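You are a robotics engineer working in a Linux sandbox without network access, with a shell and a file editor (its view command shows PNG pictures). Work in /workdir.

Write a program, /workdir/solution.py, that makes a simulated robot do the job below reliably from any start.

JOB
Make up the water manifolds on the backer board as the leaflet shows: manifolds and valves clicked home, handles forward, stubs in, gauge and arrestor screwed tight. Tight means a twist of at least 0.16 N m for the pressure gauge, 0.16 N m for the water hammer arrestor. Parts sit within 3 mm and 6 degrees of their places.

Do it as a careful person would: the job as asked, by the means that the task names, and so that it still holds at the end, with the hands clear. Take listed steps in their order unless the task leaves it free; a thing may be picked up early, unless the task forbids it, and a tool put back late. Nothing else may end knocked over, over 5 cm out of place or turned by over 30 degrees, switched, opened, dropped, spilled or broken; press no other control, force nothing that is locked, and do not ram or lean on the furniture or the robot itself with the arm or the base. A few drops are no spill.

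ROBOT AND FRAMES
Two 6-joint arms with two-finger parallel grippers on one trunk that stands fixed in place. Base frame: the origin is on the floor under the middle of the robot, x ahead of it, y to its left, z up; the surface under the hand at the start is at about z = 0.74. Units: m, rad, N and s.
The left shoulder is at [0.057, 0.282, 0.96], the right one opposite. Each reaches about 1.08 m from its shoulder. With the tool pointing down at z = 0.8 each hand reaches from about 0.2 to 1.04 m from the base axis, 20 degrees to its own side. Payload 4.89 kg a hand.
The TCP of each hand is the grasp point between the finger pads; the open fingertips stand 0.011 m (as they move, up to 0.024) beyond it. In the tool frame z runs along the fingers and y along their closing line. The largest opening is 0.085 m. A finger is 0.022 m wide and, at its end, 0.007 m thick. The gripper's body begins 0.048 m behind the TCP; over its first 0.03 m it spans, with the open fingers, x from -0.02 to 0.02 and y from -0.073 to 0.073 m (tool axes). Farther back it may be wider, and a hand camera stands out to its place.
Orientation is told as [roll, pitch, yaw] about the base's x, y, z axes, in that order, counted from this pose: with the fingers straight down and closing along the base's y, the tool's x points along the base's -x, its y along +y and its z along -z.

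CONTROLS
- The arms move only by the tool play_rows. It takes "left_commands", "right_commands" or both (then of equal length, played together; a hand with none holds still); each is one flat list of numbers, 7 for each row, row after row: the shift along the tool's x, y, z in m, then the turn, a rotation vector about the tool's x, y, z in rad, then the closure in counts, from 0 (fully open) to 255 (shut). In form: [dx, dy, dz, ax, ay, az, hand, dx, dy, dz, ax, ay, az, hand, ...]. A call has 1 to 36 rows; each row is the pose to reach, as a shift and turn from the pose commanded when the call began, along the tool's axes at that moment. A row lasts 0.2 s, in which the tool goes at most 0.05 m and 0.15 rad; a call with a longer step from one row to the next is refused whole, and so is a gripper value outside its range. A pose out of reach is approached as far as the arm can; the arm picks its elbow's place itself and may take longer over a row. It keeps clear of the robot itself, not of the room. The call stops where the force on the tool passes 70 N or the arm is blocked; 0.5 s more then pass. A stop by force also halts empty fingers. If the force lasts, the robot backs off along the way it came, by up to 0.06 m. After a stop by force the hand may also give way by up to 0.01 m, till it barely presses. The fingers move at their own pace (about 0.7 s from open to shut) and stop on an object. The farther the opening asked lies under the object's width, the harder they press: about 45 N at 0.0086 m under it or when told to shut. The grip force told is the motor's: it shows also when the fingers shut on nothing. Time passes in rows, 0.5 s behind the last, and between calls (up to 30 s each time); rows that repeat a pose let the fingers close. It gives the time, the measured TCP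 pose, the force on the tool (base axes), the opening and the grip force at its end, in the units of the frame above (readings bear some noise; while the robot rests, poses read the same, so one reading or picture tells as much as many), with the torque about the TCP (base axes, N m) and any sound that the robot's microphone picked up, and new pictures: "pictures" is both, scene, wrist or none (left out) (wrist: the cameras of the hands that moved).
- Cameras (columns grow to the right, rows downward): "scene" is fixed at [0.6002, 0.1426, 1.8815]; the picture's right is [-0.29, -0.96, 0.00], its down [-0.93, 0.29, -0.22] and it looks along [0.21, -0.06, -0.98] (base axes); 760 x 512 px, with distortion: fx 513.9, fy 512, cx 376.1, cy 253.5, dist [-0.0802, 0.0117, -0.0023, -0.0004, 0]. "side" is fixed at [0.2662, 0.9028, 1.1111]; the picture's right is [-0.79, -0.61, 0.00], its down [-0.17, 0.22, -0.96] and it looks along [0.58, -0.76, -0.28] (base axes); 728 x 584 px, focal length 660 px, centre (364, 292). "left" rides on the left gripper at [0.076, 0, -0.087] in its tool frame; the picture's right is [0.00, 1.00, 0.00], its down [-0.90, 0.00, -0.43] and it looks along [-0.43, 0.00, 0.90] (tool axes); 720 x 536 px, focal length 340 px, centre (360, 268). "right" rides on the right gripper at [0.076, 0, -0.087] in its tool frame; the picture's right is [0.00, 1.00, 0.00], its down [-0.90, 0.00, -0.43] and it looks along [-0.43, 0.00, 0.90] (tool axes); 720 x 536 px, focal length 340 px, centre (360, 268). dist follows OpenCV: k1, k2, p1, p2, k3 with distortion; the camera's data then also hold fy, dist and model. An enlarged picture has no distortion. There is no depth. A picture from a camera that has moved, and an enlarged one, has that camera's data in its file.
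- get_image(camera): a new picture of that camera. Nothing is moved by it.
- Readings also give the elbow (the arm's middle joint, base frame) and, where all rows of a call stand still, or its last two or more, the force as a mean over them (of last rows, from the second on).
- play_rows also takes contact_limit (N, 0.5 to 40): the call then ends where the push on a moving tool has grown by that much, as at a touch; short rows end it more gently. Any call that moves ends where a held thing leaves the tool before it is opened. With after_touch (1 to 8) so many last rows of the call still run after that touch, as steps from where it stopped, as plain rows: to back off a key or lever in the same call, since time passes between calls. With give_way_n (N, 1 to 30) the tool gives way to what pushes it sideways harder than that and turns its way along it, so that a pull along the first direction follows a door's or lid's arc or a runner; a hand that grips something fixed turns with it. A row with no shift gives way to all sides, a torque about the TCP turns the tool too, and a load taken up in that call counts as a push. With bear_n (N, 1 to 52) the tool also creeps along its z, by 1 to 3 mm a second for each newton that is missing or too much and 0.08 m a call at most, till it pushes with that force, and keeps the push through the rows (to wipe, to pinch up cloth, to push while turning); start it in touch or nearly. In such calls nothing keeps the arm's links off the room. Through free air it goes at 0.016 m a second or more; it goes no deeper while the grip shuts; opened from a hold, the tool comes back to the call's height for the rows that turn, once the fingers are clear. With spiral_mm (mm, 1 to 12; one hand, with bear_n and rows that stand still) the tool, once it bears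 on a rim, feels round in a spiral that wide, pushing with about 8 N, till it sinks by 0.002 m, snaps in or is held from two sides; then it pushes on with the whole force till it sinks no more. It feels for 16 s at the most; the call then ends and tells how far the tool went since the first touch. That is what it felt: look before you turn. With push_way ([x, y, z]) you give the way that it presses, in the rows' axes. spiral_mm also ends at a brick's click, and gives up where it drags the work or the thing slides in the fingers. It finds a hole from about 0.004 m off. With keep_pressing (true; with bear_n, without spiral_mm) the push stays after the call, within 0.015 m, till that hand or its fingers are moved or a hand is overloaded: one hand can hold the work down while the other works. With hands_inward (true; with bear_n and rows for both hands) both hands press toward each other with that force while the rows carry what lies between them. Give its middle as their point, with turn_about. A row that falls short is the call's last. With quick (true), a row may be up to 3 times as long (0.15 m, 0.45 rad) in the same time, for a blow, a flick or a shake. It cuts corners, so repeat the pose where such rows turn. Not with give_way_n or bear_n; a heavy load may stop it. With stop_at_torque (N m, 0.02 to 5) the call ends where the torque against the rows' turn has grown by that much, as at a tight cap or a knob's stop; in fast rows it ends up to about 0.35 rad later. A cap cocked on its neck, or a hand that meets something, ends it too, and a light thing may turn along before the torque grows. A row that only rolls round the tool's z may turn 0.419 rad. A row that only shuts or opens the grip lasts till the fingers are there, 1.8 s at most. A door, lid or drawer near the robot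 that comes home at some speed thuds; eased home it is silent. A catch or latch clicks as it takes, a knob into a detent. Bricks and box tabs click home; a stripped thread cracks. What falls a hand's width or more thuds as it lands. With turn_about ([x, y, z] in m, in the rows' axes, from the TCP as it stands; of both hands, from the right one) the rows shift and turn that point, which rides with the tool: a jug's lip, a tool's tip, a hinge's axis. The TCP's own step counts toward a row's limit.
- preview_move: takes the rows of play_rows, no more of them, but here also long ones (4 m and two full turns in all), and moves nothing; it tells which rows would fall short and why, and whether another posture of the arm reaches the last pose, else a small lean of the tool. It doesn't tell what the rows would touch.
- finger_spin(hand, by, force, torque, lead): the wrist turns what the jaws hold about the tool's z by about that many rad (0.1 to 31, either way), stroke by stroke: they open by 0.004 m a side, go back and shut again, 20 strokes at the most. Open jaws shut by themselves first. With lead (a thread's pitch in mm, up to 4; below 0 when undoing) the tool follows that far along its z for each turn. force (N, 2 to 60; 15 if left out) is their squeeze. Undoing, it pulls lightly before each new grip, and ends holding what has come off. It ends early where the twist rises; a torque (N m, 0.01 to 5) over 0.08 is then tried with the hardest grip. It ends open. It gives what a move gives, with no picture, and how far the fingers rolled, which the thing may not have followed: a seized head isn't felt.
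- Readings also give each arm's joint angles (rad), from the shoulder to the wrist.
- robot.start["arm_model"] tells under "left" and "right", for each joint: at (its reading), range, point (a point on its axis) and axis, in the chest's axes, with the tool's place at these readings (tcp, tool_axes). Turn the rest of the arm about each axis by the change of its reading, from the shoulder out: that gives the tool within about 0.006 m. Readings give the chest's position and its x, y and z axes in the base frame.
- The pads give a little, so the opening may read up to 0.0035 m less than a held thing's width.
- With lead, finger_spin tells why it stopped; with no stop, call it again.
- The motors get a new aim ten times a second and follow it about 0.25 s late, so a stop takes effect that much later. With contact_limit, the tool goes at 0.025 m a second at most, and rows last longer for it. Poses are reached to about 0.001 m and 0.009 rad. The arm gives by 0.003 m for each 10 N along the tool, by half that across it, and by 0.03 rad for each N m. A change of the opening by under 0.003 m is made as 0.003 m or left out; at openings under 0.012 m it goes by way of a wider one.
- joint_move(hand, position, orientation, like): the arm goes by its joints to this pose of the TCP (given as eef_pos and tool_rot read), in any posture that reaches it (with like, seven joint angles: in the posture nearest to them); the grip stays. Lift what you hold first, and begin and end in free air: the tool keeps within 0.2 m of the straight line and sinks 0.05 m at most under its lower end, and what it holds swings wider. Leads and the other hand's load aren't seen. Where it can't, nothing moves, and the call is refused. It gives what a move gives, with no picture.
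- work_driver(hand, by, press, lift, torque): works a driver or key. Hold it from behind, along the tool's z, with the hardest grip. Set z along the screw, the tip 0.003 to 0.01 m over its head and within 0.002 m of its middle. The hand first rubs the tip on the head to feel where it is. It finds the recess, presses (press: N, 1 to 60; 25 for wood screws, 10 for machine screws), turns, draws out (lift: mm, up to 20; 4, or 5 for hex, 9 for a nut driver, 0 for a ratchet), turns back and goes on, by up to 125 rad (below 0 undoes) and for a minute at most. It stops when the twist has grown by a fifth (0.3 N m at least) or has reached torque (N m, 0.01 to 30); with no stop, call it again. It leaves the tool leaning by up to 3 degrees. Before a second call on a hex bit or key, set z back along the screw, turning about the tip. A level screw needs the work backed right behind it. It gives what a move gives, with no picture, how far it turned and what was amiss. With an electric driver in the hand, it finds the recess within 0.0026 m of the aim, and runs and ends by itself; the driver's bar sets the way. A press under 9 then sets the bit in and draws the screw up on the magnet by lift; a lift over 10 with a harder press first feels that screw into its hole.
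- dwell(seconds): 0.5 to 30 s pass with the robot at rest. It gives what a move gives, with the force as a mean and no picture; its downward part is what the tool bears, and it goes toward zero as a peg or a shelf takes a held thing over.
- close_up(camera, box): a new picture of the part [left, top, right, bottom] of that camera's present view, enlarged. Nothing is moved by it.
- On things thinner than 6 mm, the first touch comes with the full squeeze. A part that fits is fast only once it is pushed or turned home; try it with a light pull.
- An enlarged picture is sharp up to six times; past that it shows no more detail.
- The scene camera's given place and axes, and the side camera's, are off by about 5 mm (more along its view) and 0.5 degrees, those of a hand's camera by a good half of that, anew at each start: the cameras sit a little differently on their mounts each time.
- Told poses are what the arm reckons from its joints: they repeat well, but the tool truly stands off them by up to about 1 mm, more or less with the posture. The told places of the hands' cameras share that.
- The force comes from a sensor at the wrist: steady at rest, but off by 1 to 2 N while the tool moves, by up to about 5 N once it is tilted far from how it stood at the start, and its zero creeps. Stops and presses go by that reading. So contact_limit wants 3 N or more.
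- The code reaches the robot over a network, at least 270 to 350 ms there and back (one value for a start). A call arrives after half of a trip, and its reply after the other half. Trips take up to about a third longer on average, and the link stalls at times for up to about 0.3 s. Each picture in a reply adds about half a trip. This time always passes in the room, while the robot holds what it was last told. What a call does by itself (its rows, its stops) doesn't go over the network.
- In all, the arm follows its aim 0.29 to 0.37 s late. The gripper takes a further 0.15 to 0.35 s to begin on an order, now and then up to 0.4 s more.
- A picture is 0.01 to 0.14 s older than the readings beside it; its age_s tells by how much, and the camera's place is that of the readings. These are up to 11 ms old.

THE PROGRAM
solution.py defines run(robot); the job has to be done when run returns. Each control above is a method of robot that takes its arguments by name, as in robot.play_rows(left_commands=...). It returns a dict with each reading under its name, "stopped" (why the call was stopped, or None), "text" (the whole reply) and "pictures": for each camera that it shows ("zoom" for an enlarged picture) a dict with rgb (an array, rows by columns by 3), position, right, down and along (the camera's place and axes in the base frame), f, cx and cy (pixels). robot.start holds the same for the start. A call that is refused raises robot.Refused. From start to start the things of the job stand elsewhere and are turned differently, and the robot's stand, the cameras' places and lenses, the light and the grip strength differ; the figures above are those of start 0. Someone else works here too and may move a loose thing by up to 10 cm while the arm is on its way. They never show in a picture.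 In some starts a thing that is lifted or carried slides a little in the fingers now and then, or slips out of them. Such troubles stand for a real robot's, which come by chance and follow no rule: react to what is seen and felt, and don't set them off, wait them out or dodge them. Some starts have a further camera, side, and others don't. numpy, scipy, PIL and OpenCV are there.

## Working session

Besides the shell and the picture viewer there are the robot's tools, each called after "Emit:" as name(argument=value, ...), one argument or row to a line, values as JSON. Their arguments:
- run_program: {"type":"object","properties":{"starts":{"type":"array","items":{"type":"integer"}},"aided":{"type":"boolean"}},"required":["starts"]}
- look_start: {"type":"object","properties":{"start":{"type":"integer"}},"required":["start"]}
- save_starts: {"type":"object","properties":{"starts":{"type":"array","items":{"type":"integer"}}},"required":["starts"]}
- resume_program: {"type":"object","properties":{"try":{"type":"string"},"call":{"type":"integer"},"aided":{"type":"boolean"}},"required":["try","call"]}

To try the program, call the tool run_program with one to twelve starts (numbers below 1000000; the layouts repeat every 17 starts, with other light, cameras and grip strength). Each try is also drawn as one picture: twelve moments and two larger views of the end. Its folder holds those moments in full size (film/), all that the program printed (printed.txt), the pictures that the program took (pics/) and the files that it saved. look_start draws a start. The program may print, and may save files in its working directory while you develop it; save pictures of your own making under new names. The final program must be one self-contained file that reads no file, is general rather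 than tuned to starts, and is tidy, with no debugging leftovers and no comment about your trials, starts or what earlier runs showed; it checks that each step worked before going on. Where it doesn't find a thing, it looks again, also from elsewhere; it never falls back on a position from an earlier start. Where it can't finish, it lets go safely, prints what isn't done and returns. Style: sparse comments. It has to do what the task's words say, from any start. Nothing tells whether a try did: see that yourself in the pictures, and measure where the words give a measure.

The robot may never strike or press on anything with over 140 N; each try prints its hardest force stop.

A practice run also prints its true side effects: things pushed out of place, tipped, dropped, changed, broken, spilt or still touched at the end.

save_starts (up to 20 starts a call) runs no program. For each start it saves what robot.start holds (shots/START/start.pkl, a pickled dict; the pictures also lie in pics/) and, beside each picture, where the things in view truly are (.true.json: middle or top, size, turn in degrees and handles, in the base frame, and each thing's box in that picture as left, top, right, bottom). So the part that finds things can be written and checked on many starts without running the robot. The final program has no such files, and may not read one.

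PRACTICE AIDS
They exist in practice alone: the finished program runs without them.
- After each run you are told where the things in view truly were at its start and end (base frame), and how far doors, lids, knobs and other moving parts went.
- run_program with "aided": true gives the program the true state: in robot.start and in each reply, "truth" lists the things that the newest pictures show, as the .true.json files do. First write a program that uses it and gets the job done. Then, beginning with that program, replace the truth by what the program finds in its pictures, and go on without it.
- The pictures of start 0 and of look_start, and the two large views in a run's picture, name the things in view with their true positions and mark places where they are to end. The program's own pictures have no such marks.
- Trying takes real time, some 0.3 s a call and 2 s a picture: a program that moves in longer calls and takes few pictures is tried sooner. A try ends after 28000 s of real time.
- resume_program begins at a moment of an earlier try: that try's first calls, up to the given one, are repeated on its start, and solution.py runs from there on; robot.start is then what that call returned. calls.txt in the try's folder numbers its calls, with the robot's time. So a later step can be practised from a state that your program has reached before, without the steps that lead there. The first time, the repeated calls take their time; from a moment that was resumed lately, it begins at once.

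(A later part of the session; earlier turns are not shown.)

```bash
cd /workdir && cat src/j_job.py
```

```text
# ---------------------------------------------------------------- the job

ENGAGED = {'manifold': 14 * MM, 'screw': 12 * MM, 'valve': 21 * MM, 'stub': 21 * MM}
CLICKING = ('manifold', 'valve')
TIGHT, PITCH = 0.26, 1.8
SURROUNDS = np.array([(-35, 0, -50), (35, 0, -50), (0, 0, -80)]) * MM


class Fitter(Hands):
    def candidates(self, seat):
        """The loose parts that may fill the seat. One that is in its way has to be the next."""
        parts = [part for part in self.loose() if part.kind is seat.kind and part.T is not None]
        way_in = shift(np.outer([0, LIFT / 2, LIFT], EZ)) @ self.board.T @ seat.place
        points = apply(way_in, seat.kind.shape.skin[:300]).reshape(-1, 3)
        return [part for part in parts if part.shape.distance(apply(inv(part.T), points)).min() < 2 * MM] or parts

    def next_move(self, seat):
        """The next move towards filling the seat, and the part to be moved; that may be one in the way."""
        goal = self.board.T @ seat.place
        planners = [Planner(self, part, goal) for part in self.candidates(seat)]
        planners = [planner for planner in planners if not planner.covered()]
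        moves = []
        for legs, good in ((1, FAIR + LEG), (2, 2 * FAIR + LEG), (3, np.inf)):
            for planner in planners:
                moves += [(move, planner.part) for move in [planner.plan(planner.part.T, legs)] if move]
            if any(move.cost < good for move, _ in moves):
                return min(moves, key=lambda pair: pair[0].cost)
        for planner in planners:
            move = planner.aside() if planner.finishers else None
            if move:
                return move, planner.part
        for part in [planner.part for planner in planners]:
            others = [other for other in self.loose() if other is not part and other.T is not None]
            others.sort(key=lambda other: norm(other.middle - [part.middle, goal[:3, 3]], axis=1).min())
            for other in others[:3]:
                planner = Planner(self, part, goal, other)
                if any(planner.plan(part.T, legs) for legs in (1, 2, 3)):
                    move = Planner(self, other, goal).aside()
                    if move:
                        return move, other
        return None

    def locate_seat(self, seat, view):
        """The seat's pose, from how the thing that it is on appears in this view."""
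        host = seat.host.part if seat.host else self.board
        T, sure = host.kind.fitted(host.T, [view], ON_BOARD / 3, self.bodies(host), (2, 1.2, 0.8))
        if sure < LIKELY:
            T, sure = host.kind.relocate(host.T, [view], ON_BOARD, self.bodies(host))
        log('host', host.name, sure, (apply(T, host.shape.middle) - host.middle) * 1e3, rotvec(T @ inv(host.T)) / DEG, view=view, body=(host.shape, T))
        if sure < FOUND:
            raise Lost(self.board)
        if host is self.board:
            self.move_board(T)
        goal = self.board.T @ seat.place
        goal[:2, 3] = (T @ inv(host.T) @ goal)[:2, 3]
        return goal

    def proud(self, arm, goal):
        """How high the held part still is over its seat."""
        return arm.tool[2, 3] - self.aimed(arm, goal, 0)[2, 3]

    def enter(self, arm, seat):
        """Lines the held part up by sight and lets it in as far as it goes with a light push."""
        sort, depth = seat.kind.sort, ENGAGED[seat.kind.sort]
        rim = depth - (2.5 if sort == 'screw' else 6) * MM
        for _ in range(3):
            self.check_board(arm)
            for height in (16 * MM, 7 * MM):
                view = self.look_in_hand(arm, apply(self.board.T @ seat.place, SURROUNDS))
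                goal = self.locate_seat(seat, view)
                self.aim(arm, goal, depth + height)
            idle = arm.force
            log('over', (arm.tool - self.aimed(arm, goal, 0))[:3, 3] * 1e3)
            arm.creep(-(self.proud(arm, goal) + 4 * MM) * EZ)
            arm.bear(8 if sort == 'screw' else 14)
            log('entered', (arm.tool - self.aimed(arm, goal, 0))[:3, 3] * 1e3, arm.force - idle)
            if rim < self.proud(arm, goal) < depth + 5 * MM:
                arm.unload(idle)
                arm.bear(10, 3, spiral_mm=4)
                log('spiral', (arm.tool - self.aimed(arm, goal, 0))[:3, 3] * 1e3, arm.force - idle)
            if self.proud(arm, goal) < rim:
                return goal, idle
            arm.unload(idle)
            arm.glide(self.aimed(arm, goal, LIFT), 0.4)
        raise Setback(f'the {seat.kind.name} does not go in')

    def comes_off(self, arm):
        """Tries the held part with a light pull, and lifts it clear if it follows."""
        if arm.creep(12 * MM * EZ, 6):
            arm.glide(shift(-1.5 * MM * EZ) @ arm.tool)
            return False
        arm.glide(shift(LIFT * EZ) @ arm.tool, 0.3)
        return True

    def screw_down(self, arm, goal):
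        """Turns the held part until it is tight. One that binds too early is taken off again."""
        wanted, rolled = self.proud(arm, goal) / (PITCH * MM) * 2 * np.pi, 0
        for _ in range(2):
            stopped = arm.call(self.robot.finger_spin, hand=arm.name, by=16, force=25, torque=TIGHT, lead=PITCH)
            rolled += arm.reply['fingers rolled']
            if stopped:
                break
        log('screwed', wanted, rolled, stopped, arm.heard)
        if stopped and rolled < wanted - 2.5 * np.pi:
            arm.call(self.robot.finger_spin, hand=arm.name, by=-rolled - 4, force=40, lead=-PITCH)
            arm.grip(SHUT)
            if self.comes_off(arm):
                raise Setback(f'the {arm.held.name} bound on its thread')
        return 'twist' in str(stopped)

    def click_in(self, arm, goal, idle):
        """Pushes the held part home as hard as the grip allows. A valve that meets no catch is upside down."""
        if arm.held.kind.sort == 'valve' and 'snap' not in arm.heard and self.proud(arm, goal) < 3.3 * MM:
            arm.bear(24)
            arm.unload(idle)
            if 'snap' not in arm.heard and self.comes_off(arm):
                arm.in_hand = arm.in_hand @ DOWN
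                raise Setback(f'the {arm.held.name} was upside down')
        for force in (24, 31):
            if 'snap' not in arm.heard:
                arm.bear(force)
                log('bear', force, (arm.tool - self.aimed(arm, goal, 0))[:3, 3] * 1e3, arm.force - idle)
        arm.unload(idle)
        return 'snap' in arm.heard

    def press_home(self, arm, part):
        """Presses with the fingertips on a part, or on what stands on it; tells whether it clicked."""
        point = part.middle
        if part.kind.sort == 'manifold':
            point = apply(part.T, (LENGTH[part.kind.stuff] / 2 - 5) * MM * EX)
        stack = [other for other in self.mounted() if norm((other.middle - point)[:2]) < 0.01]
        top = max(stack + [part], key=lambda other: other.middle[2])
        point[2], opening = apply(top.T, top.shape.corners)[:, 2].max(), 13 * MM * (top.kind.sort == 'valve')
        heading, tilt = (a.ravel() for a in np.meshgrid(np.arange(24) * 15 * DEG, np.arange(-30, 31, 10) * DEG))
        tips = np.outer(np.sign(tilt), -8.5 * MM * EX) + fingertip(opening) * EZ
        tools = shift(point + 10 * MM * EZ) @ turn(EZ, heading) @ turn(EY, tilt) @ DOWN @ shift(-tips)
        cost = strain(arm, tools, opening, self.terrain(top)) + abs(tilt)
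        if cost.min() == np.inf:
            return False
        self.travel(arm, shift(15 * MM * EZ) @ tools[cost.argmin()], opening)
        arm.play([arm.tool] * 2)
        idle, arm.heard = arm.force, ''
        arm.creep(-30 * MM * EZ)
        for _ in range(11):
            if 'snap' not in arm.heard and arm.force[2] - idle[2] < 48:
                arm.play(shift(np.outer([1, 2, 3, 3], -0.9 * MM * EZ)) @ arm.tool)
                log('press', (arm.tool - tools[cost.argmin()])[:3, 3] * 1e3, arm.force - idle)
        arm.unload(idle)
        self.withdraw(arm)
        return 'snap' in arm.heard

    def inspect(self, arm, part):
        """How a mounted part sits: its pose, and its distance and turn from its place."""
        views = []
        for again in (False, True):
            if again:
                self.go_and_look(arm, part.middle, 0.2, 45 * DEG, 45 * DEG)
                if not self.check_board(arm):
                    raise Lost(self.board)
            views.append(self.hand_view(arm, apply(part.T, part.shape.corners), 0.025))
            T, sure = part.kind.relocate(part.T, views, ANYHOW, self.bodies(part), again)
            T = part.kind.nearest(T, part.T)
            off, turned = norm((apply(T, part.shape.middle) - part.middle) * [0.7, 0.7, 1]), gap(T, part.T)[1]
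            log('SEATED', part.name, sure, (apply(T, part.shape.middle) - part.middle) * 1e3, rotvec(T @ inv(part.T)) / DEG, view=views[-1], body=(part.shape, T))
            plain = part.kind.sort != 'valve' or part.kind.handle_hidden(T, views, self.bodies(part)) < 0.5
            if plain and sure > LIKELY and off < 3.5 * MM and turned < 4 * DEG:
                break
        return T, (off if sure > FOUND else np.inf), turned

    def set_handle(self, arm, part, T):
        """Turns a seated valve, seen at T, until its handle faces forward."""
        tools, widths, costs, firm = grips(part.kind)
        terrain = self.terrain(part)
        costs = costs[firm] + sum(strain(arm, U @ tools[firm], widths[firm], terrain) for U in (T, part.T))
        if costs.min() < np.inf:
            hold = T @ tools[firm][costs.argmin()]
            self.travel(arm, hold @ shift(-HOVER * EZ), roomy(hold, 26 * MM, terrain))
            self.reach_in(arm, part, hold)
            opening = arm.opening
            arm.grip(SHUT)
            arm.glide(about(T[:3, 3], turn(EZ, rotvec(part.T @ inv(T))[2])) @ arm.tool, 0.1)
            arm.grip(opening)
            self.withdraw(arm)

    def confirm(self, arm, seat):
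        """Checks a mounted part and sets right what can be. One that is loose is to be mounted anew."""
        part, sort = seat.part, seat.kind.sort
        T, off, turned = self.inspect(arm, part)
        if sort in CLICKING and off < 10 * MM and (seat.suspect or not seat.fast):
            seat.fast |= self.press_home(arm, part)
            seat.suspect = False
            T, off, turned = self.inspect(arm, part)
        for _ in range(3):
            if seat.fast and sort == 'valve' and off < 5 * MM and abs(rotvec(T @ inv(part.T))[2]) > 3 * DEG:
                self.set_handle(arm, part, T)
                T, off, turned = self.inspect(arm, part)
        seat.done = seat.fast and off < 5 * MM and turned < 6 * DEG
        if not seat.done and (sort == 'stub' or not seat.fast):
            seat.part = part.place = None
            if off == np.inf:
                raise Lost(part, 'is not in its seat')
            part.seen_at(T)
            raise Setback(f'the {part.name} does not sit right')
        if not seat.done:
            raise Stuck(f'the {part.name} is fast but does not sit right')

    def mount(self, arm, seat, target):
        part, sort, width = arm.held, seat.kind.sort, arm.width
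        self.travel(arm, shift(LIFT * EZ) @ target @ inv(arm.in_hand))
        arm.heard = ''
        goal, idle = self.enter(arm, seat)
        if sort in CLICKING:
            seat.fast = self.click_in(arm, goal, idle)
        else:
            arm.unload(idle)
            seat.fast = sort == 'stub' or self.screw_down(arm, goal)
        self.release(arm, width)
        seat.part, part.place = part, seat.place
        self.move_board(self.board.T)
        self.confirm(arm, seat)

    def work_free(self, seat):
        """Pushes a part for this seat that cannot be taken where it lies."""
        for part in self.candidates(seat):
            stroke = Planner(self, part, self.board.T @ seat.place).push()
            if stroke:
                self.nudge(part, *stroke)
                return self.examine(seat.kind)
        raise Stuck(f'no {seat.kind.name} is found that the hands can take')

    def advance(self, seat):
        """One step towards having the seat filled and checked."""
        if seat.part:
            arm = self.arms[int(seat.part.middle[1] < 0)]
            self.go_and_look(arm, seat.part.middle, 0.2, 0, 15 * DEG)
            return self.confirm(arm, seat)
        self.cramped = False
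        choice = self.next_move(seat)
        if choice is None:
            self.examine(seat.kind)
            self.cramped = True
            choice = self.next_move(seat)
        if choice is None:
            return self.work_free(seat)
        move, part = choice
        log('move', part.name, move.arm.name, move.cost, lean(move.tool @ DOWN) / DEG, part.middle * 1e3, 'final' if move.final else move.target[:3, 3] * 1e3)
        try:
            if not self.take(part, move):
                return
            if move.final:
                self.mount(move.arm, seat, move.target)
            else:
                self.stand(move.arm, move.target)
        except Setback:
            self.failures.append(move)
            raise

    def empty_hands(self):
        for arm in self.arms:
            if arm.held:
                try:
                    self.stand(arm, Planner(self, arm.held, arm.tool @ arm.in_hand).put_down(arm), seen=False)
                except Blocked:
                    self.back_out(arm)
                    raise

    def doubt(self, near):
        """Has the valves and stubs near a point checked again."""
        for seat in self.seats:
            if seat.part and seat.kind.sort in ('valve', 'stub'):
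                seat.done &= norm((seat.part.middle - near)[:2]) > 0.1

    def next_seat(self):
        if any(arm.popped for arm in self.arms):
            for seat in self.seats:
                if seat.part and seat.kind.sort in CLICKING:
                    seat.done, seat.suspect = False, True
            for arm in self.arms:
                arm.popped = False
        return next((seat for seat in self.seats
                     if not seat.done and seat.patience > 0 and (seat.host is None or seat.host.part)), None)

    def work(self):
        lost, unsure = set(), True
        while seat := self.next_seat():
            seat.patience -= 1
            try:
                if unsure:
                    self.empty_hands()
                    self.survey(lost)
                    lost, unsure = set(), False
                self.advance(seat)
            except (Setback, ValueError, IndexError) as setback:
                log('SETBACK', setback)
                unsure, seat.patience = True, seat.patience - 10 * isinstance(setback, Stuck)
                if isinstance(setback, Lost):
                    lost.add(setback.thing)
                    self.doubt(setback.place)

    def finish(self):
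        for _ in range(5):
            try:
                self.empty_hands()
                for arm in self.arms:
                    self.park(arm)
                break
            except (Setback, ValueError, IndexError) as setback:
                print(f'While clearing the hands: {setback}.')


def run(robot):
    fitter = Fitter(robot)
    try:
        fitter.work()
    finally:
        fitter.finish()
        undone = [seat.kind.name for seat in fitter.seats if not seat.done]
        print('Not done: ' + ', '.join(undone) if undone else 'Done.')
```

```bash
cd /workdir && cat src/b_shapes.py src/c_vision.py
```

```text
# ---------------------------------------------------------------- shapes (sizes in mm)

WOOD, RED, BLUE, BRASS, COPPER, BLACK, WHITE, UNKNOWN = range(8)


def box(x, y, z, bevel=0.0):
    corners = np.array(list(itertools.product(x, y, z)), float)
    inward = np.sign(corners.mean(0) - corners) * bevel
    return np.vstack([corners + inward * (1 - axis) for axis in np.eye(3)]) * MM


def lathe(*profile, sides=24, at=(0, 0, 0), axis=EZ):
    angle = np.arange(sides) * 2 * np.pi / sides
    rings = [np.c_[r * np.cos(angle), r * np.sin(angle), np.full(sides, z)] for r, z in profile]
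    return (apply(swing(EZ, axis), np.vstack(rings)) + at) * MM


BEARINGS = unit(np.array([way for way in itertools.product(range(-2, 3), repeat=3) if 2 in np.abs(way)]))


class Shape:
    """A union of convex solids, with sample points on its faces and edges."""

    def __init__(self, solids, spacing=3):
        self.stuff = np.array([stuff for _, stuff in solids])
        self.planes, self.balls, corners, edges, faces = [], [], [], [], []
        for k, (points, _) in enumerate(solids):
            hull = ConvexHull(points)
            middle = (points.min(0) + points.max(0)) / 2
            self.planes.append(np.unique(hull.equations.round(7), axis=0))
            self.balls.append((middle, norm(points - middle, axis=1).max()))
            corners.append(points[hull.vertices])
            edges += [(*row, k) for row in self.sample_edges(hull, spacing * MM)]
            faces += [(*row, k) for row in self.sample_faces(hull, spacing * MM)]
        self.solids, self.corners = corners, np.vstack(corners)
        self.middle = (self.corners.min(0) + self.corners.max(0)) / 2
        self.radius = norm(self.corners - self.middle, axis=1).max()
        self.edge_at, self.edge_way, self.edge_sides, self.edge_solid = map(np.array, zip(*edges))
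        at, normal, solid = map(np.array, zip(*faces))
        bare = np.random.default_rng(0).permutation(np.flatnonzero(self.distance(at + 0.03 * MM * normal) > 0))
        self.skin, self.skin_normal, self.skin_solid = at[bare], normal[bare], solid[bare]
        self.skin_stuff = self.stuff[self.skin_solid]

    @staticmethod
    def sample_edges(hull, spacing):
        normals = hull.equations[:, :3]
        for i, k in np.argwhere(hull.neighbors > np.arange(len(normals))[:, None]):
            j = hull.neighbors[i, k]
            if normals[i] @ normals[j] < 0.9999:
                a, b = hull.points[np.delete(hull.simplices[i], k)]
                count = int(norm(b - a) / spacing + 0.65)
                for n in range(count):
                    yield a + (b - a) * (n + 0.5) / count, unit(b - a), normals[[i, j]]

    @staticmethod
    def sample_faces(hull, spacing):
        a, b, c = hull.points[hull.simplices].transpose(1, 0, 2)
        area = np.cumsum(norm(np.cross(b - a, c - a), axis=1)) / 2
        n = np.arange(int(area[-1] / spacing ** 2) + 1) + 0.5
        face = np.searchsorted(area, n / len(n) * area[-1])
        u, v = np.sqrt(n * 0.75488 % 1)[:, None], (n * 0.56984 % 1)[:, None]
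        return zip(a[face] * (1 - u) + u * (b[face] * (1 - v) + c[face] * v), hull.equations[face, :3])

    def probes(self):
        """Skin points, 100 for each stuff, and whether the shape leaves them bare towards each bearing."""
        stuffs = [stuff for stuff in np.unique(self.skin_stuff) if stuff != UNKNOWN]
        index = np.array([np.resize(np.flatnonzero(self.skin_stuff == stuff), 100) for stuff in stuffs])
        bare = [self.shows(self.middle + way, self.skin[index.ravel()]) for way in BEARINGS]
        return index, np.reshape(bare, (-1, *index.shape))

    def shows(self, eye, points):
        """Whether the way from the eye to each point is free of this shape."""
        return self.cast(eye, unit(points - eye))[0] > norm(points - eye, axis=1) - 0.5 * MM

    def distance(self, points):
        return np.min([(points @ p[:, :3].T + p[:, 3]).max(-1) for p in self.planes], axis=0)

    def cast(self, origin, rays):
        """Distance to the first solid along each unit ray, and which solid it is."""
        depth, which = np.full(len(rays), np.inf), np.full(len(rays), -1)
        for k, (planes, (middle, radius)) in enumerate(zip(self.planes, self.balls)):
            to = middle - origin
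            near = np.flatnonzero(to @ to - (rays @ to) ** 2 < radius ** 2)
            if len(near):
                slope = rays[near] @ planes[:, :3].T + 1e-12
                t = -(planes[:, :3] @ origin + planes[:, 3]) / slope
                enter, leave = np.where(slope < 0, t, -np.inf).max(1), np.where(slope > 0, t, np.inf).min(1)
                hit = (enter < leave) & (enter > 0) & (enter < depth[near])
                depth[near[hit]], which[near[hit]] = enter[hit], k
        return depth, which


ROW = {BLUE: 50, RED: -50}
LENGTH = {BLUE: 310, RED: 200}
OUTLETS = {BLUE: (40, 95, 150, 205), RED: (40, 95)}
LEAFLET_LEAN = turn(EX, 62 * DEG)
LEAFLET_INK = ((38, 165, 15, 78), (-145, -65, 25, 55), (-170, -110, 105, 140), (40, 95, 105, 140),
               (-75, -25, 108, 130), (-180, -115, 212, 235), (-85, -20, 220, 240), (-190, 110, 283, 300))
LEAFLET_BLANK = ((-205, -160, 10, 90), (-42, 28, 10, 80), (173, 205, 10, 180), (104, 200, 100, 180),
                 (5, 30, 130, 165), (-75, 30, 72, 84), (120, 200, 280, 302))
INLET_END, CLIP_FLOOR, BOSS_TOP, OUTLET_TOP, STUD_TOP = -155, 26, 34, 56, 46.3
HANDLE = 2  # among a valve's solids


def board_shape():
    solids = [(box((-190, 190), (-95, 95), (0, 18)), WOOD)]
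    for colour, y in ROW.items():
        start, end = INLET_END, INLET_END + LENGTH[colour]
        solids.append((box((start + 30, end - 30), (y - 9, y + 9), (17, 18.1)), colour))
        for x, out in ((start, -1), (end, 1)):
            solids.append((box((x - 20 * out, x + 5 * out), (y - 30, y + 30), (17, 26), 0.6), BLACK))
            solids.append((box((x + out, x + 5 * out), (y - 18, y + 18), (25, 32), 0.6), BLACK))
            for s in (-1, 1):
                solids.append((box((x - 19 * out, x - 3 * out), (y + 15.5 * s, y + 19 * s), (25, 40)), BLACK))
    return Shape(solids, 6)


def manifold_shape(colour):
    """x runs from the body's inlet end, z from its underside."""
    length = LENGTH[colour]
    solids = [(box((0, length), (-13, 13), (0, 26), 1.6), BRASS),
              (box((length - 80, length - 51), (-13.1, 13.1), (4, 26.1)), colour),
              (lathe((8, -1), (8, 20.6), (6.6, 22), at=(0, 0, 13), axis=-EX), COPPER),
              (lathe((5.7, 33), (5.7, 44.8), (4.7, STUD_TOP), at=(length - 30, 0, 0)), BRASS)]
    for x in OUTLETS[colour]:
        solids.append((lathe((8, 33), (8, 54.6), (6.6, OUTLET_TOP), at=(x, 0, 0)), COPPER))
    for x in (*OUTLETS[colour], length - 30):
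        boss = lathe((11.6, 25), (11.6, BOSS_TOP - 1), (10.6, BOSS_TOP), sides=6)
        solids.append((boss[:, [1, 0, 2]] + x * MM * EX, BRASS))
    return Shape(solids, 4)


def valve_shape(colour):
    """The handle is on the side of -y. Both ends look alike, but only the lower one clicks on."""
    solids = [(lathe((12.5, -11.5), (12.5, 11.5)), BRASS),
              (lathe((5, 10), (5, 22), axis=-EY), BRASS),
              (box((-17, 17), (-28.5, -21), (-5.7, 5.7), 3), colour)]
    for s in (-1, 1):
        solids.append((lathe((13.5, 11 * s), (13.5, 32 * s)), colour))
        solids.append((lathe((8.3, 31 * s), (8.3, 32.05 * s)), UNKNOWN))
    return Shape(solids)


def stub_shape(colour, foot=-45):
    return Shape([(lathe((8, foot), (8, 45)), colour), (lathe((5.8, foot - 0.05), (5.8, 45.05)), colour)])


def gauge_shape():
    return Shape([(lathe((12.1, 0), (12.1, 14), sides=6), BRASS),
                  (lathe((7, 13), (7, 23)), BRASS),
                  (lathe((20.4, 22), (21.6, 23.2), (21.6, 40.6), (20.4, 41.8)), BLACK),
                  (lathe((19.2, 41), (19.2, 42)), WHITE)])


def arrestor_shape():
    return Shape([(lathe((12.15, 0), (12.15, 14.2), sides=6), BRASS),
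                  (lathe((10.2, 14.2), (14.15, 24.8), (14.15, 76.2), (10, 84.3)), COPPER)])


def leaflet_shape():
    """The sheet with the prop behind it; y points away from the reader."""
    sheet = apply(LEAFLET_LEAN, box((-212, 212), (0, 310), (-3, 0)))
    return Shape([(np.vstack([sheet, sheet * [1, 1, 0]]), UNKNOWN)], 15)


def fingertip(width):
    """How far the fingertips stand beyond the TCP at this opening."""
    return np.sqrt(0.05715 ** 2 - (width / 2 - 0.005) ** 2) - 0.0327


@functools.cache
def gripper_shape(width):
    tip, half = fingertip(width * MM) / MM, width / 2
    knuckle = (54 + 0.1 * width, -63 - 0.27 * width)
    solids = [box((-20, 20), (-42, 42), (-100, -60)), box((-20, 20), (-22, 22), (-62, -48)),
              lathe((38, -190), (38, -98), sides=12), box((-56, -28), (-18, 18), (-120, -81)),
              box((62, 96), (-18, 18), (-116, -80)), box((36, 64), (-8, 8), (-124, -100))]
    for s in (-1, 1):
        def block(x, y0, y1, z0, z1):
            return box((-x, x), (s * y0, s * y1), (z0, z1))
        heel = block(14, half + 19, half + 32, tip - 57, tip - 44)
        hinge = block(19.5, half + 1, half + 14, tip - 51, tip - 38)
        solids += [np.vstack([block(8.5, half, half + 7, tip - 1, tip), block(11, half, half + 7, tip - 38, tip - 2.5),
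                              block(8, half, half + 13.5, tip - 38, tip - 6)]),
                   np.vstack([hinge, heel]),
                   np.vstack([hinge, block(19.5, 6, 20, -84, -70)]),
                   np.vstack([heel, block(14, knuckle[0] - 6, knuckle[0] + 11, knuckle[1] - 6, knuckle[1] + 6)])]
    return Shape([(points, BLACK) for points in solids], 4)


# ---------------------------------------------------------------- seeing

def ramp(x, low, high):
    return np.clip((x - low) / (high - low), 0, 1)


def camera_pose(picture):
    axes = np.array([picture[k] for k in ('right', 'down', 'along')]).T
    return pose(Rotation.from_matrix(axes).as_matrix(), picture['position'])


def stitched(pictures, directions, f):
    """One picture from enlargements of a fixed camera; later ones cover earlier ones."""
    low, high = directions.min(0) * f, directions.max(0) * f
    size = (high - low).astype(int)
    rgb, seen = np.zeros((*size[::-1], 3), np.uint8), np.zeros(size[::-1], np.uint8)
    for picture in pictures:
        k = f / picture['f']
        warp = np.c_[k * np.eye(2), -low - 0.5 - k * (np.array([picture['cx'], picture['cy']]) - 0.5)]
        cv2.warpAffine(picture['rgb'], warp, size, rgb, borderMode=cv2.BORDER_TRANSPARENT)
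        cv2.warpAffine(np.ones(picture['rgb'].shape[:2], np.uint8), warp, size, seen, borderMode=cv2.BORDER_TRANSPARENT)
    return {**pictures[0], 'rgb': rgb, 'seen': seen, 'f': f, 'cx': -low[0], 'cy': -low[1]}


class View:
    """One undistorted picture. Colours are judged against the bench's tint in that camera."""

    def __init__(self, picture, tint, mount):
        self.told = camera_pose(picture)
        self.frame = self.told @ mount
        self.f, self.centre, self.tint = picture['f'], np.array([picture['cx'], picture['cy']]) - 0.5, tint
        self.levels = [picture['rgb'].astype(np.float32)]
        for _ in range(4):
            self.levels.append(cv2.pyrDown(self.levels[-1]))
        self.levels[0] = cv2.GaussianBlur(self.levels[0], (0, 0), 0.7)
        self.size = np.array(picture['rgb'].shape[1::-1])
        self.seen = picture.get('seen', np.ones(self.size[::-1], np.uint8))
        self.blockers = []

    @property
    def eye(self):
        return self.frame[:3, 3]

    def project(self, points):
        local = (points - self.eye) @ self.frame[:3, :3]
        return local[..., :2] / np.maximum(local[..., 2:], 1e-3) * self.f + self.centre

    def holds(self, uv, margin=1):
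        inside = np.clip(uv, margin, self.size - 1 - margin)
        return (inside == uv).all(-1) & (self.seen[inside[..., 1].astype(int), inside[..., 0].astype(int)] > 0)

    def at_height(self, uv, z):
        rays = np.c_[(uv - self.centre) / self.f, np.ones(len(uv))] @ self.frame[:3, :3].T
        return self.eye + rays * (z - self.eye[2]) / np.minimum(rays[:, 2:], -1e-3)

    def pixel(self, point):
        return max((point - self.eye) @ self.frame[:3, 2], 0.03) / self.f

    def level(self, point, size):
        return int(np.clip(np.log2(size / self.pixel(point)) + 0.3, 0, 4))

    def colours(self, uv, level=0):
        return cv2.remap(self.levels[level], (uv / 2 ** level).astype(np.float32), None, cv2.INTER_LINEAR,
                         borderMode=cv2.BORDER_REPLICATE)

    def likeness(self, rgb):
        """How much each colour looks like each stuff, from 0 to 1."""
        r, g, b = np.moveaxis(np.log((rgb + 4) / (self.tint + 4)).astype(np.float32), -1, 0)
        hue, strength = np.degrees(np.arctan2(b - g, r - g)), np.hypot(b - g, r - g)
        light = np.exp(np.maximum(np.maximum(r, g), b - 0.2))
        lit, glare = ramp(rgb.max(-1), 12, 28), ramp(rgb[..., :2].min(-1), 235, 250)
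        pale = ramp(rgb.max(-1), 150, 240) * (1 + 1.5 * ramp(self.tint[0], 225, 250) * (1 - glare))
        red = ramp(hue, -25, -13) * ramp(hue, 55, 35) * ramp(r - g + 0.09 * pale, 0.16, 0.32) * lit
        blue = ramp(b - r + 0.08 * pale, 0.45, 0.65) * lit
        copper = ramp(hue, -68, -56) * ramp(hue, -11, -23) * ramp(strength, 0.17, 0.32) * lit
        brass = ramp(hue, -52, -64) * ramp(g - b + np.maximum(g - r, 0), 0.17, 0.36) * lit
        plain = 1 - np.maximum(np.maximum(red, blue), np.maximum(copper, brass))
        black = ramp(light, 0.78, 0.5) * plain
        bright = ramp(rgb[..., 2], *np.minimum(self.tint[2] * np.array([1.1, 1.4]), [215, 245]))
        white = np.maximum(bright, 0.5 * ramp(b - r, 0.15, 0.3) * ramp(light, 0.3, 0.5)) * plain
        red, blue, brass, copper = np.maximum([red, blue, brass, np.maximum(copper, 0.5 * red)], 0.5 * glare)
        return np.stack([plain - black, red, blue, brass, copper, black, white, np.zeros_like(red)], axis=-1)

    def hidden(self, points, blockers):
        covered = np.zeros(len(points), bool)
        for shape, T in [*self.blockers, *blockers]:
            eye, local = apply(inv(T), self.eye), apply(inv(T), points)
            to = shape.middle - eye
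            if (to @ to - (unit(local - eye) @ to) ** 2 < shape.radius ** 2).any():
                covered |= ~shape.shows(eye, local)
        return covered


class StuffMap:
    """A coarse map of a view's stuffs, less those that known things account for."""

    def __init__(self, view, near, known=(), size=1.5 * MM):
        level = view.level(near, size)
        self.view, self.scale = view, 2 ** level
        bands = np.array_split(view.levels[level], 16)
        self.map = np.vstack([view.likeness(band).astype(np.float16) for band in bands])
        self.open = view.seen[::self.scale, ::self.scale].copy()
        self.open[[0, -1]] = self.open[:, [0, -1]] = 0
        unexplained = np.ones((UNKNOWN + 1, *self.open.shape), np.uint8)
        for shape, T in view.blockers:
            for corners in shape.solids:
                self.blank(self.open, apply(T, corners))
        for shape, T in known:
            for corners, stuff in zip(shape.solids, shape.stuff):
                if stuff != WOOD:
                    self.blank(self.open if stuff == UNKNOWN else unexplained[stuff], apply(T, corners))
        self.map *= np.moveaxis(unexplained * self.open, 0, -1)

    def blank(self, mask, corners):
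        if ((corners - self.view.eye) @ self.view.frame[:3, 2] > 0.01).all():
            uv = (self.view.project(corners) / self.scale).round().astype(np.int32)
            cv2.fillConvexPoly(mask, cv2.convexHull(uv), 0)
            cv2.polylines(mask, [cv2.convexHull(uv)], True, 0, 3)

    def read(self, points, stuff):
        uv = self.view.project(points)
        u, v = np.moveaxis(np.clip(uv / self.scale + 0.5, 0, np.array(self.open.shape[::-1]) - 1).astype(int), -1, 0)
        return self.map[v, u, stuff].astype(np.float32), self.open[v, u]

    def score(self, shape, poses, count=40):
        """How well the colours suit each pose: each stuff where it belongs, and not just outside."""
        index, bare = (probes[..., :count] for probes in shape.probes)
        area = np.bincount(shape.skin_stuff)[shape.skin_stuff[index[:, 0]]]
        index = index.ravel()
        stuff, halo = shape.skin_stuff[index], shape.skin[index] + 4 * MM * shape.skin_normal[index]
        outside = (shape.distance(halo) > 3 * MM) & (stuff != WOOD) & (stuff != BLACK)
        scores = []
        for T in np.array_split(poses, len(poses) // 1500 + 1):
            at = apply(T, shape.skin[index])
            facing = (shape.skin_normal[index] @ np.swapaxes(T[:, :3, :3], 1, 2) * unit(self.view.eye - at)).sum(-1)
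            like, seen = self.read(at, stuff)
            shown = bare[((apply(inv(T), self.view.eye) - shape.middle) @ BEARINGS.T).argmax(1)]
            weight = np.maximum(facing.reshape(shown.shape) * shown, 1e-6)
            match = (np.where(seen, like, 0.4).reshape(weight.shape) * weight).sum(2) / weight.sum(2)
            share = np.sqrt(weight.sum(2) * area)
            leak = ramp(self.read(apply(T, halo), stuff)[0], 0.5, 1)
            rim = np.maximum(0.4 - abs(facing), 0) * outside
            scores.append(np.exp((share * np.log(match + 0.02)).sum(1) / share.sum(1))
                          * (1 - 0.8 * (leak * rim).sum(1) / (rim.sum(1) + 1e-6)))
        return np.concatenate(scores)

    def spots(self, stuff, z, pitch, area):
        v, u = np.nonzero(self.map[..., stuff] > 0.55)
        points = self.view.at_height(np.c_[u, v] * self.scale, z)
        points = points[((points[:, :2] > area[0]) & (points[:, :2] < area[1])).all(1)]
        return points[np.unique((points[:, :2] / pitch).round() @ [1, 1e5], return_index=True)[1]]


def nudged(shape, T, twists):
    """Poses turned about the shape's middle and shifted, by twists in base axes."""
    return shift(twists[..., 3:]) @ about(apply(T, shape.middle), spin(twists[..., :3])) @ T


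def polish(shape, T, maps, spread, rounds=6, tries=80):
    """Random search for the pose near T that suits the colours best."""
    rng = np.random.default_rng(0)
    for n in range(rounds):
        twists = rng.normal(size=(tries, 6)) * spread * 0.15 ** (n / rounds)
        twists[0] = 0
        poses = nudged(shape, T, twists)
        scores = np.mean([m.score(shape, poses, 100) for m in maps], axis=0)
        T = poses[scores.argmax()]
    return T, scores.max()


def outline(shape, T, view, blockers, most=450):
    """Visible edge points with their directions along and across, and the stuffs on either side."""
    eye = apply(inv(T), view.eye)
    rays = unit(shape.edge_at - eye)
    front = np.einsum('eki,ei->ek', shape.edge_sides, rays) < 0
    sharp = (shape.edge_sides[:, 0] * shape.edge_sides[:, 1]).sum(1) < 0.6
    keep = (front[:, 0] != front[:, 1]) | (front.all(1) & sharp)
    keep &= (abs((rays * shape.edge_way).sum(1)) < 0.97) & view.holds(view.project(apply(T, shape.edge_at)), 4)
    index = np.random.default_rng(0).permutation(np.flatnonzero(keep))[:2 * most]
    at, way = shape.edge_at[index], shape.edge_way[index]
    across = unit(np.cross(way, rays[index]))
    depth, solid = shape.cast(eye, unit(np.vstack([at + s * 0.3 * MM * across for s in (0, -1, 1)]) - eye))
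    solid = solid.reshape(3, -1)[1:].T
    keep = (depth[:len(at)] > norm(at - eye, axis=1) - 0.5 * MM) & (solid == shape.edge_solid[index, None]).any(1)
    at, way, across = apply(T, at), way @ T[:3, :3].T, across @ T[:3, :3].T
    keep &= ~view.hidden(np.vstack([at + s * 1.5 * MM * across for s in (-1, 1)]), blockers).reshape(2, -1).any(0)
    keep = np.flatnonzero(keep)[:most]
    return at[keep], way[keep], across[keep], np.where(solid < 0, UNKNOWN, shape.stuff[solid])[keep]


def match_edges(shape, T, view, blockers, reach):
    """For each outline point: the plane of the picture's edge, the distance to it, and a weight."""
    at, way, across, stuff = outline(shape, T, view, blockers)
    if not len(at):
        return at, at, np.zeros(0), np.zeros(0)
    step = max(reach / 8, 0.7 * view.pixel(at.mean(0)))
    level, offsets = view.level(at.mean(0), step), np.arange(-12, 13)
    line = at[:, None] + offsets[:, None] * step * across[:, None]
    rgb = np.mean([view.colours(view.project(line + s * min(2 * step, 0.7 * MM) * way[:, None]), level)
                   for s in (-1, 0, 1)], axis=0)
    like, rows = view.likeness(rgb), np.arange(len(at))
    side = like[rows, :, stuff[:, 0]] - like[rows, :, stuff[:, 1]]
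    change = np.clip(ndimage.correlate1d(side, [1, 1, 1, 0, 0, 0, -1, -1, -1], axis=1) / 3, 0, 1)
    slope = norm(np.gradient(rgb, axis=1), axis=2)
    contrast = ramp(slope / (ndimage.uniform_filter1d(rgb.mean(2), 7, axis=1) + 30), 0.01, 0.25) ** 0.5
    peak = (slope == ndimage.maximum_filter1d(slope, 3, axis=1)) & (abs(offsets) < 10)
    merit = peak * contrast * (0.25 + 0.75 * change)
    best = np.clip((merit * np.exp(-offsets ** 2 / 90)).argmax(1), 1, len(offsets) - 2)
    before, here, after = (slope[rows, best + k] for k in (-1, 0, 1))
    fine = np.clip(0.5 * (after - before) / np.maximum(2 * here - before - after, 1e-6), -1, 1)
    normal = unit(np.cross(way, at + ((offsets[best] + fine) * step)[:, None] * across - view.eye))
    return at, normal, ((view.eye - at) * normal).sum(1), merit[rows, best]


def robust_step(jacobian, miss, weight, scale, pull, spread):
    """Least squares with outliers played down and a prior that pulls the step towards `pull`."""
    step = np.zeros(jacobian.shape[1])
    for s in (3, 2, 1.4, 1, 1):
        w = weight / (1 + ((miss - jacobian @ step) / (s * scale)) ** 2) ** 2 / (scale + 0.4 * MM) ** 2
        step = np.linalg.solve(jacobian.T * w @ jacobian + np.diag(spread ** -2.0),
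                               jacobian.T * w @ miss + pull / spread ** 2)
    return step


def fit(shape, T, views, spread, blockers, reaches):
    """Draws the shape's outline onto the pictures' edges. Gives the pose and its edge support."""
    first = T
    for reach in np.array(reaches) * MM:
        middle = apply(T, shape.middle)
        matches = [match_edges(shape, T, view, blockers, reach) for view in views]
        scale = np.concatenate([np.full(len(m[0]), max(reach / 5, view.pixel(middle)))
                                for m, view in zip(matches, views)])
        at, normal, miss, weight = map(np.concatenate, zip(*matches))
        if len(at) < 15:
            return T, 0.0
        jacobian = np.c_[np.cross(at - middle, normal), normal]
        pull = np.r_[rotvec(first @ inv(T)), apply(first, shape.middle) - middle]
        step = robust_step(jacobian, miss, weight, scale, pull, spread)
        T = nudged(shape, T, step)
    return T, np.mean((abs(miss - jacobian @ step) < scale + 0.3 * MM) & (weight > 0.05))


def in_sight(shape, T, view, blockers):
    """Skin points that the view shows, and their share of those that it would show with nothing in the way."""
    at = apply(T, shape.skin)
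    index = np.flatnonzero((shape.skin_normal @ T[:3, :3].T * unit(view.eye - at)).sum(1) > 0.3)[:900]
    index = index[shape.shows(apply(inv(T), view.eye), shape.skin[index])]
    shown = view.holds(view.project(at[index])) & ~view.hidden(at[index], blockers)
    return index[shown], shown.sum() / max(len(shown), 1)


def colour_match(shape, T, views, blockers=()):
    """How far the visible solids have the colours that they should have."""
    found, solids = [], []
    for view in views:
        index = in_sight(shape, T, view, blockers)[0]
        index = index[shape.skin_stuff[index] != UNKNOWN]
        if len(index):
            at = apply(T, shape.skin[index])
            rgb = view.colours(view.project(at[None]), view.level(at[0], 0.7 * MM))[0]
            solids += list(shape.skin_solid[index])
            found += list(view.likeness(rgb)[np.arange(len(index)), shape.skin_stuff[index]])
    if len(solids) < 10:
        return 0.0
    count = np.bincount(solids)
    match = np.bincount(solids, found) / np.maximum(count, 1)
    return np.exp(np.average(np.log(0.12 + 0.88 * match), weights=np.sqrt(count)))


def fit_mount(shape, T, views, mount, blockers=()):
    """Fits the pose of a thing that lies flat together with the error of a hand camera's mount."""
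    first, spread = T, np.r_[[0.1] * 3, 0.05, 0.05, 0.1 * MM, [0.4 * DEG] * 3, [3 * MM] * 3]
    for reach in np.array([9, 6, 4, 3, 2, 1.5, 1.5]) * MM:
        middle, rows = apply(T, shape.middle), []
        for view in views:
            at, normal, miss, weight = match_edges(shape, T, view, blockers, reach)
            local, way = apply(inv(view.frame), at), normal @ view.frame[:3, :3]
            rows.append((np.c_[np.cross(at - middle, normal), normal, -np.cross(local, way), -way], miss, weight))
        pull = np.r_[np.zeros(5), apply(first, shape.middle)[2] - middle[2], -rotvec(mount), -mount[:3, 3]]
        step = robust_step(*map(np.concatenate, zip(*rows)), max(reach / 4, 0.8 * MM), pull, spread)
        T, mount = nudged(shape, T, step[:6]), mount @ shift(step[9:]) @ spin(step[6:9])
        for view in views:
            view.frame = view.told @ mount
    return T, mount
```

```bash
cd /workdir && cat tmp/x5.py; echo ------; cat tmp/x4.py; echo -----; cat tools/rec.py; echo -----; cat tools/env.py; echo ----; cat exp/dev.py; echo ----; cat exp/full.py; echo ---; cat tools/rep.sh; cat tools/ed.py; ls runs
```

```text
exec(open('/workdir/tools/env.py').read()); exec(open('/workdir/tools/rec.py').read())
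np.set_printoptions(precision=2,suppress=True,linewidth=220)
import re
H={}
for c in (BLUE,RED):
    s=valve_shape(c); H[c]=(Kind('h',Shape([(s.solids[k],s.stuff[k]) for k in (1,2)],2),c),Shape([(s.solids[k],s.stuff[k]) for k in (0,3,5)]))
offs=np.array([-30,-20,-12,-8,-5,-2.5,0,2.5,5,8,12,20,30])
for run in sys.argv[1:]:
    for l in open(run+'/printed.txt'):
        m=re.match(r'\d+ (SEATED|in hand) (\w+ valve) ([\d.]+) .*\[(\d+)\]',l)
        if not m: continue
        b,arm,v=recorded(run,int(m[4])); b.hand_view=lambda *a:v
        if m[1]=='SEATED':
            part=min((p for p in b.mounted() if p.name==m[2]),key=lambda p:norm(v.project(p.middle)-v.size/2)); bl=b.bodies(part)
            T,s=part.kind.relocate(part.T,[v],ANYHOW,bl)
        else:
            part=arm.held; b.look_in_hand(arm); v.blockers.pop(); T=arm.tool@arm.in_hand; bl=[]
        h,body=H[part.kind.stuff]; t=time.time()
        S=np.array([h.fitted(T@turn(EZ,o*DEG),[v],ANYHOW/300,bl+[(body,T)],(0.8,))[1] for o in offs])
        print(run[-2:],m[1][:2],m[4],m[3][:4],S,f'{time.time()-t:.1f}',flush=True)
------
exec(open('/workdir/tools/env.py').read()); exec(open('/workdir/tools/rec.py').read())
np.set_printoptions(precision=1,suppress=True,linewidth=200)
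import re
def log(*a,**k): print('     new',*[x if not isinstance(x,float) else round(x,3) for x in a],flush=True)
for run in sys.argv[1:]:
    for l in open(run+'/printed.txt'):
        m=re.match(r'\d+ (sight|SEATED) (\w+ valve) ([\d.]+) .*\[(\d+)\]',l)
        if not m: continue
        b,arm,v=recorded(run,int(m[4])); b.hand_view=lambda *a:v
        mid=v.at_height(v.size[None]/2,.77 if m[1]=='sight' else .83)[0]
        part=min((p for p in (b.loose() if m[1]=='sight' else b.mounted()) if p.name==m[2] and p.T is not None),key=lambda p:norm(v.project(p.middle)-v.size/2))
        print(run[-2:],l.rstrip())
        try:
            if m[1]=='sight': b.sight(arm,part); T=part.T
            else: T=part.T
            print('     hidden',round(float(part.kind.handle_hidden(T,[v],b.bodies(part))),2),(part.shape.skin_solid[in_sight(part.shape,T,v,b.bodies(part))[0]]==2).sum())
        except Setback as e: print(e)
-----
# rebuilds views of a dev run from its overlays
import re,os
from util import load
_small={}
def picfor(run,n):
    sm=lambda f:cv2.resize(cv2.imread(f),(36,27),interpolation=cv2.INTER_AREA).astype(float)
    if run not in _small:
        fs=sorted(glob.glob(f'{run}/pics/*zoom.png')); _small[run]=fs,np.array([sm(f) for f in fs])
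    fs,S=_small[run]; return fs[abs(S-sm(f'{run}/v{n:03d}.jpg')).mean((1,2,3)).argmin()]
def mounts(run):
    out={}
    for l in open(run+'/printed.txt'):
        m=re.match(r'\d+ calibrate (\w+) \[.*?\] \[(.*?)\] \[(.*?)\]',l)
        if m: out[m[1]]=shift(np.array(m[2].split(),float)*MM)@spin(np.array(m[3].split(),float)*DEG)
    return out
def viewfor(run,n,arm,tintn,width=42):
    s=int(run.split('start')[1]); a=Arm(Replay(start(0)),arm); M=mounts(run)[arm]
    v=View(load(picfor(run,n)),None,M)
    v.tint=bench_tint([View(load(f),None,M) for f in sorted(glob.glob(f'{run}/pics/*zoom.png'))[tintn:tintn+5]],.74,[])
    v.blockers=[(gripper_shape(width),v.told@inv(a.told_camera))]; return v
_index={}
def recorded(run,n,cls=None):
    """the fitter and the view as they were at overlay n of a dev run"""
    import json
    if run not in _index:
        fs=sorted(glob.glob(f'{run}/pics/*zoom.png')); J=[json.load(open(f[:-4]+'.json')) for f in fs]
        _index[run]=fs,np.array([[j['cx'],j['cy'],j['f'],*j['position']] for j in J]),pickle.load(open(run+'/rec.pkl','rb'))
    fs,K,recs=_index[run]; r=recs[n]; pics=[]
    for key in r['keys']:
        d=(abs(K-key[:6])*[1,1,1,1e3,1e3,1e3]).max(1); c=[load(fs[i]) for i in np.flatnonzero(d<d.min()+.3)]
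        pics.append(min(c,key=lambda p:abs(p['rgb'][::9,::9].sum()-key[6])))
    st=start(0); st['pictures']=dict(st['pictures']); b=(cls or Fitter)(Replay(st,pics)); things=(b.board,b.leaflet,b.block,*b.parts)
    for t,(T,p,h) in zip(things,r['things']): t.T,t.place,t.handled=T,p,h
    for s,(p,f,d) in zip(b.seats,r['seats']): s.part,s.fast,s.done=None if p is None else things[p],f,d
    for a,d in zip(b.arms,r['arms']):
        vars(a).update(d); a.held=None if d['held'] is None else things[d['held']]
        b.robot.state[a.name+'_eef_pos']=a.tool[:3,3]; b.robot.state[a.name+'_tool_rot']=Rotation.from_matrix((a.tool@DOWN)[:3,:3]).as_euler('xyz'); b.robot.state[a.name+'_width']=a.width
    vars(b).update(r['bench'])
    if r['arm']:
        arm=b.arms[r['arm']=='right']; v=View(pics[0],r['tint'],arm.mount); v.blockers=[(gripper_shape(round(arm.width/MM)),arm.tool)]
    else:
        arm=None; st['pictures']['scene']=dict(st['pictures']['scene'],**{k:pics[0][k] for k in('position','right','down','along')}); v=b.scene_view()
    b.robot.pics=pics*3
    return b,arm,v
-----
import sys,pickle,time,glob; sys.path.insert(0,'/workdir/tools')
from truth import *
for f in sorted(glob.glob('/workdir/src/[a-j]_*.py'))+['/workdir/tools/dbg.py','/workdir/tools/fake.py']: exec(compile(open(f).read(),f,'exec'))
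def log(*a,**k): pass
----


import pickle, traceback
np.set_printoptions(precision=2,suppress=True,linewidth=200)
_n=[0]
def _f(x):
    if isinstance(x,(float,np.floating)): return f'{x:.4g}'
    if isinstance(x,tuple): return '('+' '.join(_f(y) for y in x)+')'
    return str(x)
def log(*a,view=None,body=None,bodies=()):
    tag=''
    if view is not None:
        _n[0]+=1; tag=f'[{_n[0]}]'; _recs[_n[0]]=view.rec
        im=np.clip(view.levels[0],0,255).astype(np.uint8).copy()
        bl,view.blockers=view.blockers,view.blockers[:1]
        for shape,T in ([body] if body else [])+list(bodies):
            at=outline(shape,T,view,(),700)[0]
            for u,v in view.project(at).round().astype(int): cv2.circle(im,(int(u),int(v)),1,(0,255,0),-1)
        view.blockers=bl
        cv2.imwrite(f'v{_n[0]:03d}.jpg',im[...,::-1],[1,80])
    print(f'{_clock():.0f}',*[_f(x) for x in a],tag,flush=True)
_arms=[]
_init=Arm.__init__
def _i(s,*a): _init(s,*a); _arms.append(s)
Arm.__init__=_i
def _clock(): return max([a.reply.get('time_s',0) for a in _arms] or [0])

class Counter:
    def __init__(s,r,n=0): s.r,s.n,s.start,s.Refused=r,n,r.start,r.Refused
    def __getattr__(s,k):
        f=getattr(s.r,k)
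        def g(**kw):
            s.n+=1
            try: out=f(**kw)
            except s.Refused as e: print('REFUSED',k,str(e)[:200]); raise
            odd=[l[:150] for l in out['text'].split('\n') if l and not l.startswith(('left_','right_','chest','time_s','left j','right j','pictures','zoom','stops so far','hardest press')) and 'as much as was asked' not in l] if k!='close_up' else []
            if odd: print('   >',k,odd,flush=True)
            return out
        return g
_recs={}; _keys=[]
def _state(b):
    things=(b.board,b.leaflet,b.block,*b.parts); ix=lambda t:None if t is None else things.index(t)
    return dict(things=[(t.T,t.place,t.handled) for t in things],seats=[(ix(s.part),s.fast,s.done) for s in b.seats],
      arms=[dict(mount=a.mount,tool=a.tool,width=a.width,opening=a.opening,held=ix(a.held),in_hand=a.in_hand,camera_places=[a.told_camera]) for a in b.arms],
      bench={k:getattr(b,k) for k in('front','right','left','scene_mount','cramped')}|{'tints':dict(b.tints)})
def _wrap():
    enlarge,hand,scene=Lookout.enlarge,Lookout.hand_view,Lookout.scene_view
    def e(s,*a):
        p=enlarge(s,*a); _keys.append((p['cx'],p['cy'],p['f'],*p['position'],float(p['rgb'][::9,::9].sum()))); return p
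    def h(s,arm,*a):
        v=hand(s,arm,*a); v.rec=dict(_state(s),arm=arm.name,keys=_keys[-1:],tint=v.tint); return v
    def c(s):
        v=scene(s); v.rec=dict(_state(s),arm=None,keys=_keys[-9:],tint=v.tint); return v
    Lookout.enlarge,Lookout.hand_view,Lookout.scene_view=e,h,c
_wrap()
----


_run=run
def run(robot):
    try:
        _run(Counter(robot))
    except Exception:
        traceback.print_exc(file=__import__('sys').stdout)
    pickle.dump(_recs,open('rec.pkl','wb'))
    print(' '*2200+'.')
---
#!/bin/sh
# rep.sh run : only the notable lines
for d in /workdir/runs/$1_*; do echo "== $d"; python - $d <<'P'
import sys,re
n=0
for l in open(sys.argv[1]+'/printed.txt'):
    l=l.rstrip(); w=l.split()
    if not w: continue
    if re.match(r'\d+ move',l): n+=1; last=l; continue
    if re.match(r'\d+ (host|over|grip|entered|stand|bear|spot|calibrate|in hand|sight|SEATED)',l):
        m=re.match(r'\d+ (host|in hand|sight|SEATED) [a-z ]+ ([\d.]+) \[([^\]]*)\] ?\[?([^\[\]]*)',l)
        if not m: continue
        d=max(abs(float(x)) for x in m[3].split()); a=max(abs(float(x)) for x in m[4].split())
        if float(m[2])>.7 and d<(6 if m[1]=='sight' else 3) and a<(3 if m[1]=='SEATED' else 6): continue
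    if re.match(r'\d+ press',l) or 'held thing left' in l or not l.strip(' .'): continue
    if 'heard: snap' in l and 'stopped' not in l or 'finger_spin' in l: continue
    print(l[:190])
print(n,'moves')
P
done
class F:
    def __init__(s,n):
        import glob; s.p=glob.glob(f'/workdir/src/{n}_*.py')[0] if len(n)==1 else '/workdir/'+n; s.s=open(s.p).read()
    def __call__(s,a,b):
        assert s.s.count(a)>=1,('missing',a); assert s.s.count(a)==1,('many',a); s.s=s.s.replace(a,b); open(s.p,'w').write(s.s); return s
    def cut(s,a,b,new):
        i=s.s.index(a); j=s.s.index(b,i+1) if b else len(s.s); s.s=s.s[:i]+new+s.s[j:]; open(s.p,'w').write(s.s); return s
002_start0
003_start2
004_start0
004_start12
004_start13
004_start8
005_start2
006_start13
006_start3
006_start5
006_start8
007_start5
008_start5
009_start5
010_start5
011_start5
012_start5
013_start5
014_start5
015_start3
015_start5
016_start1
016_start10
016_start11
016_start14
016_start15
016_start16
016_start2
016_start4
016_start6
016_start7
016_start9
017_start5
018_start2
018_start9
019_start17
019_start20
019_start26
019_start29
020_start9
021_start34
021_start37
021_start38
021_start43
022_start35
022_start36
022_start39
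022_start40
022_start41
022_start42
022_start44
022_start45
023_start45
024_start46
024_start47
024_start48
024_start49
024_start50
024_start51
024_start52
024_start53
024_start54
024_start55
024_start56
024_start57
025_start46
025_start48
025_start55
025_start58
025_start59
025_start60
025_start61
025_start62
026_start63
026_start64
026_start65
026_start66
026_start67
026_start68
026_start69
026_start70
```

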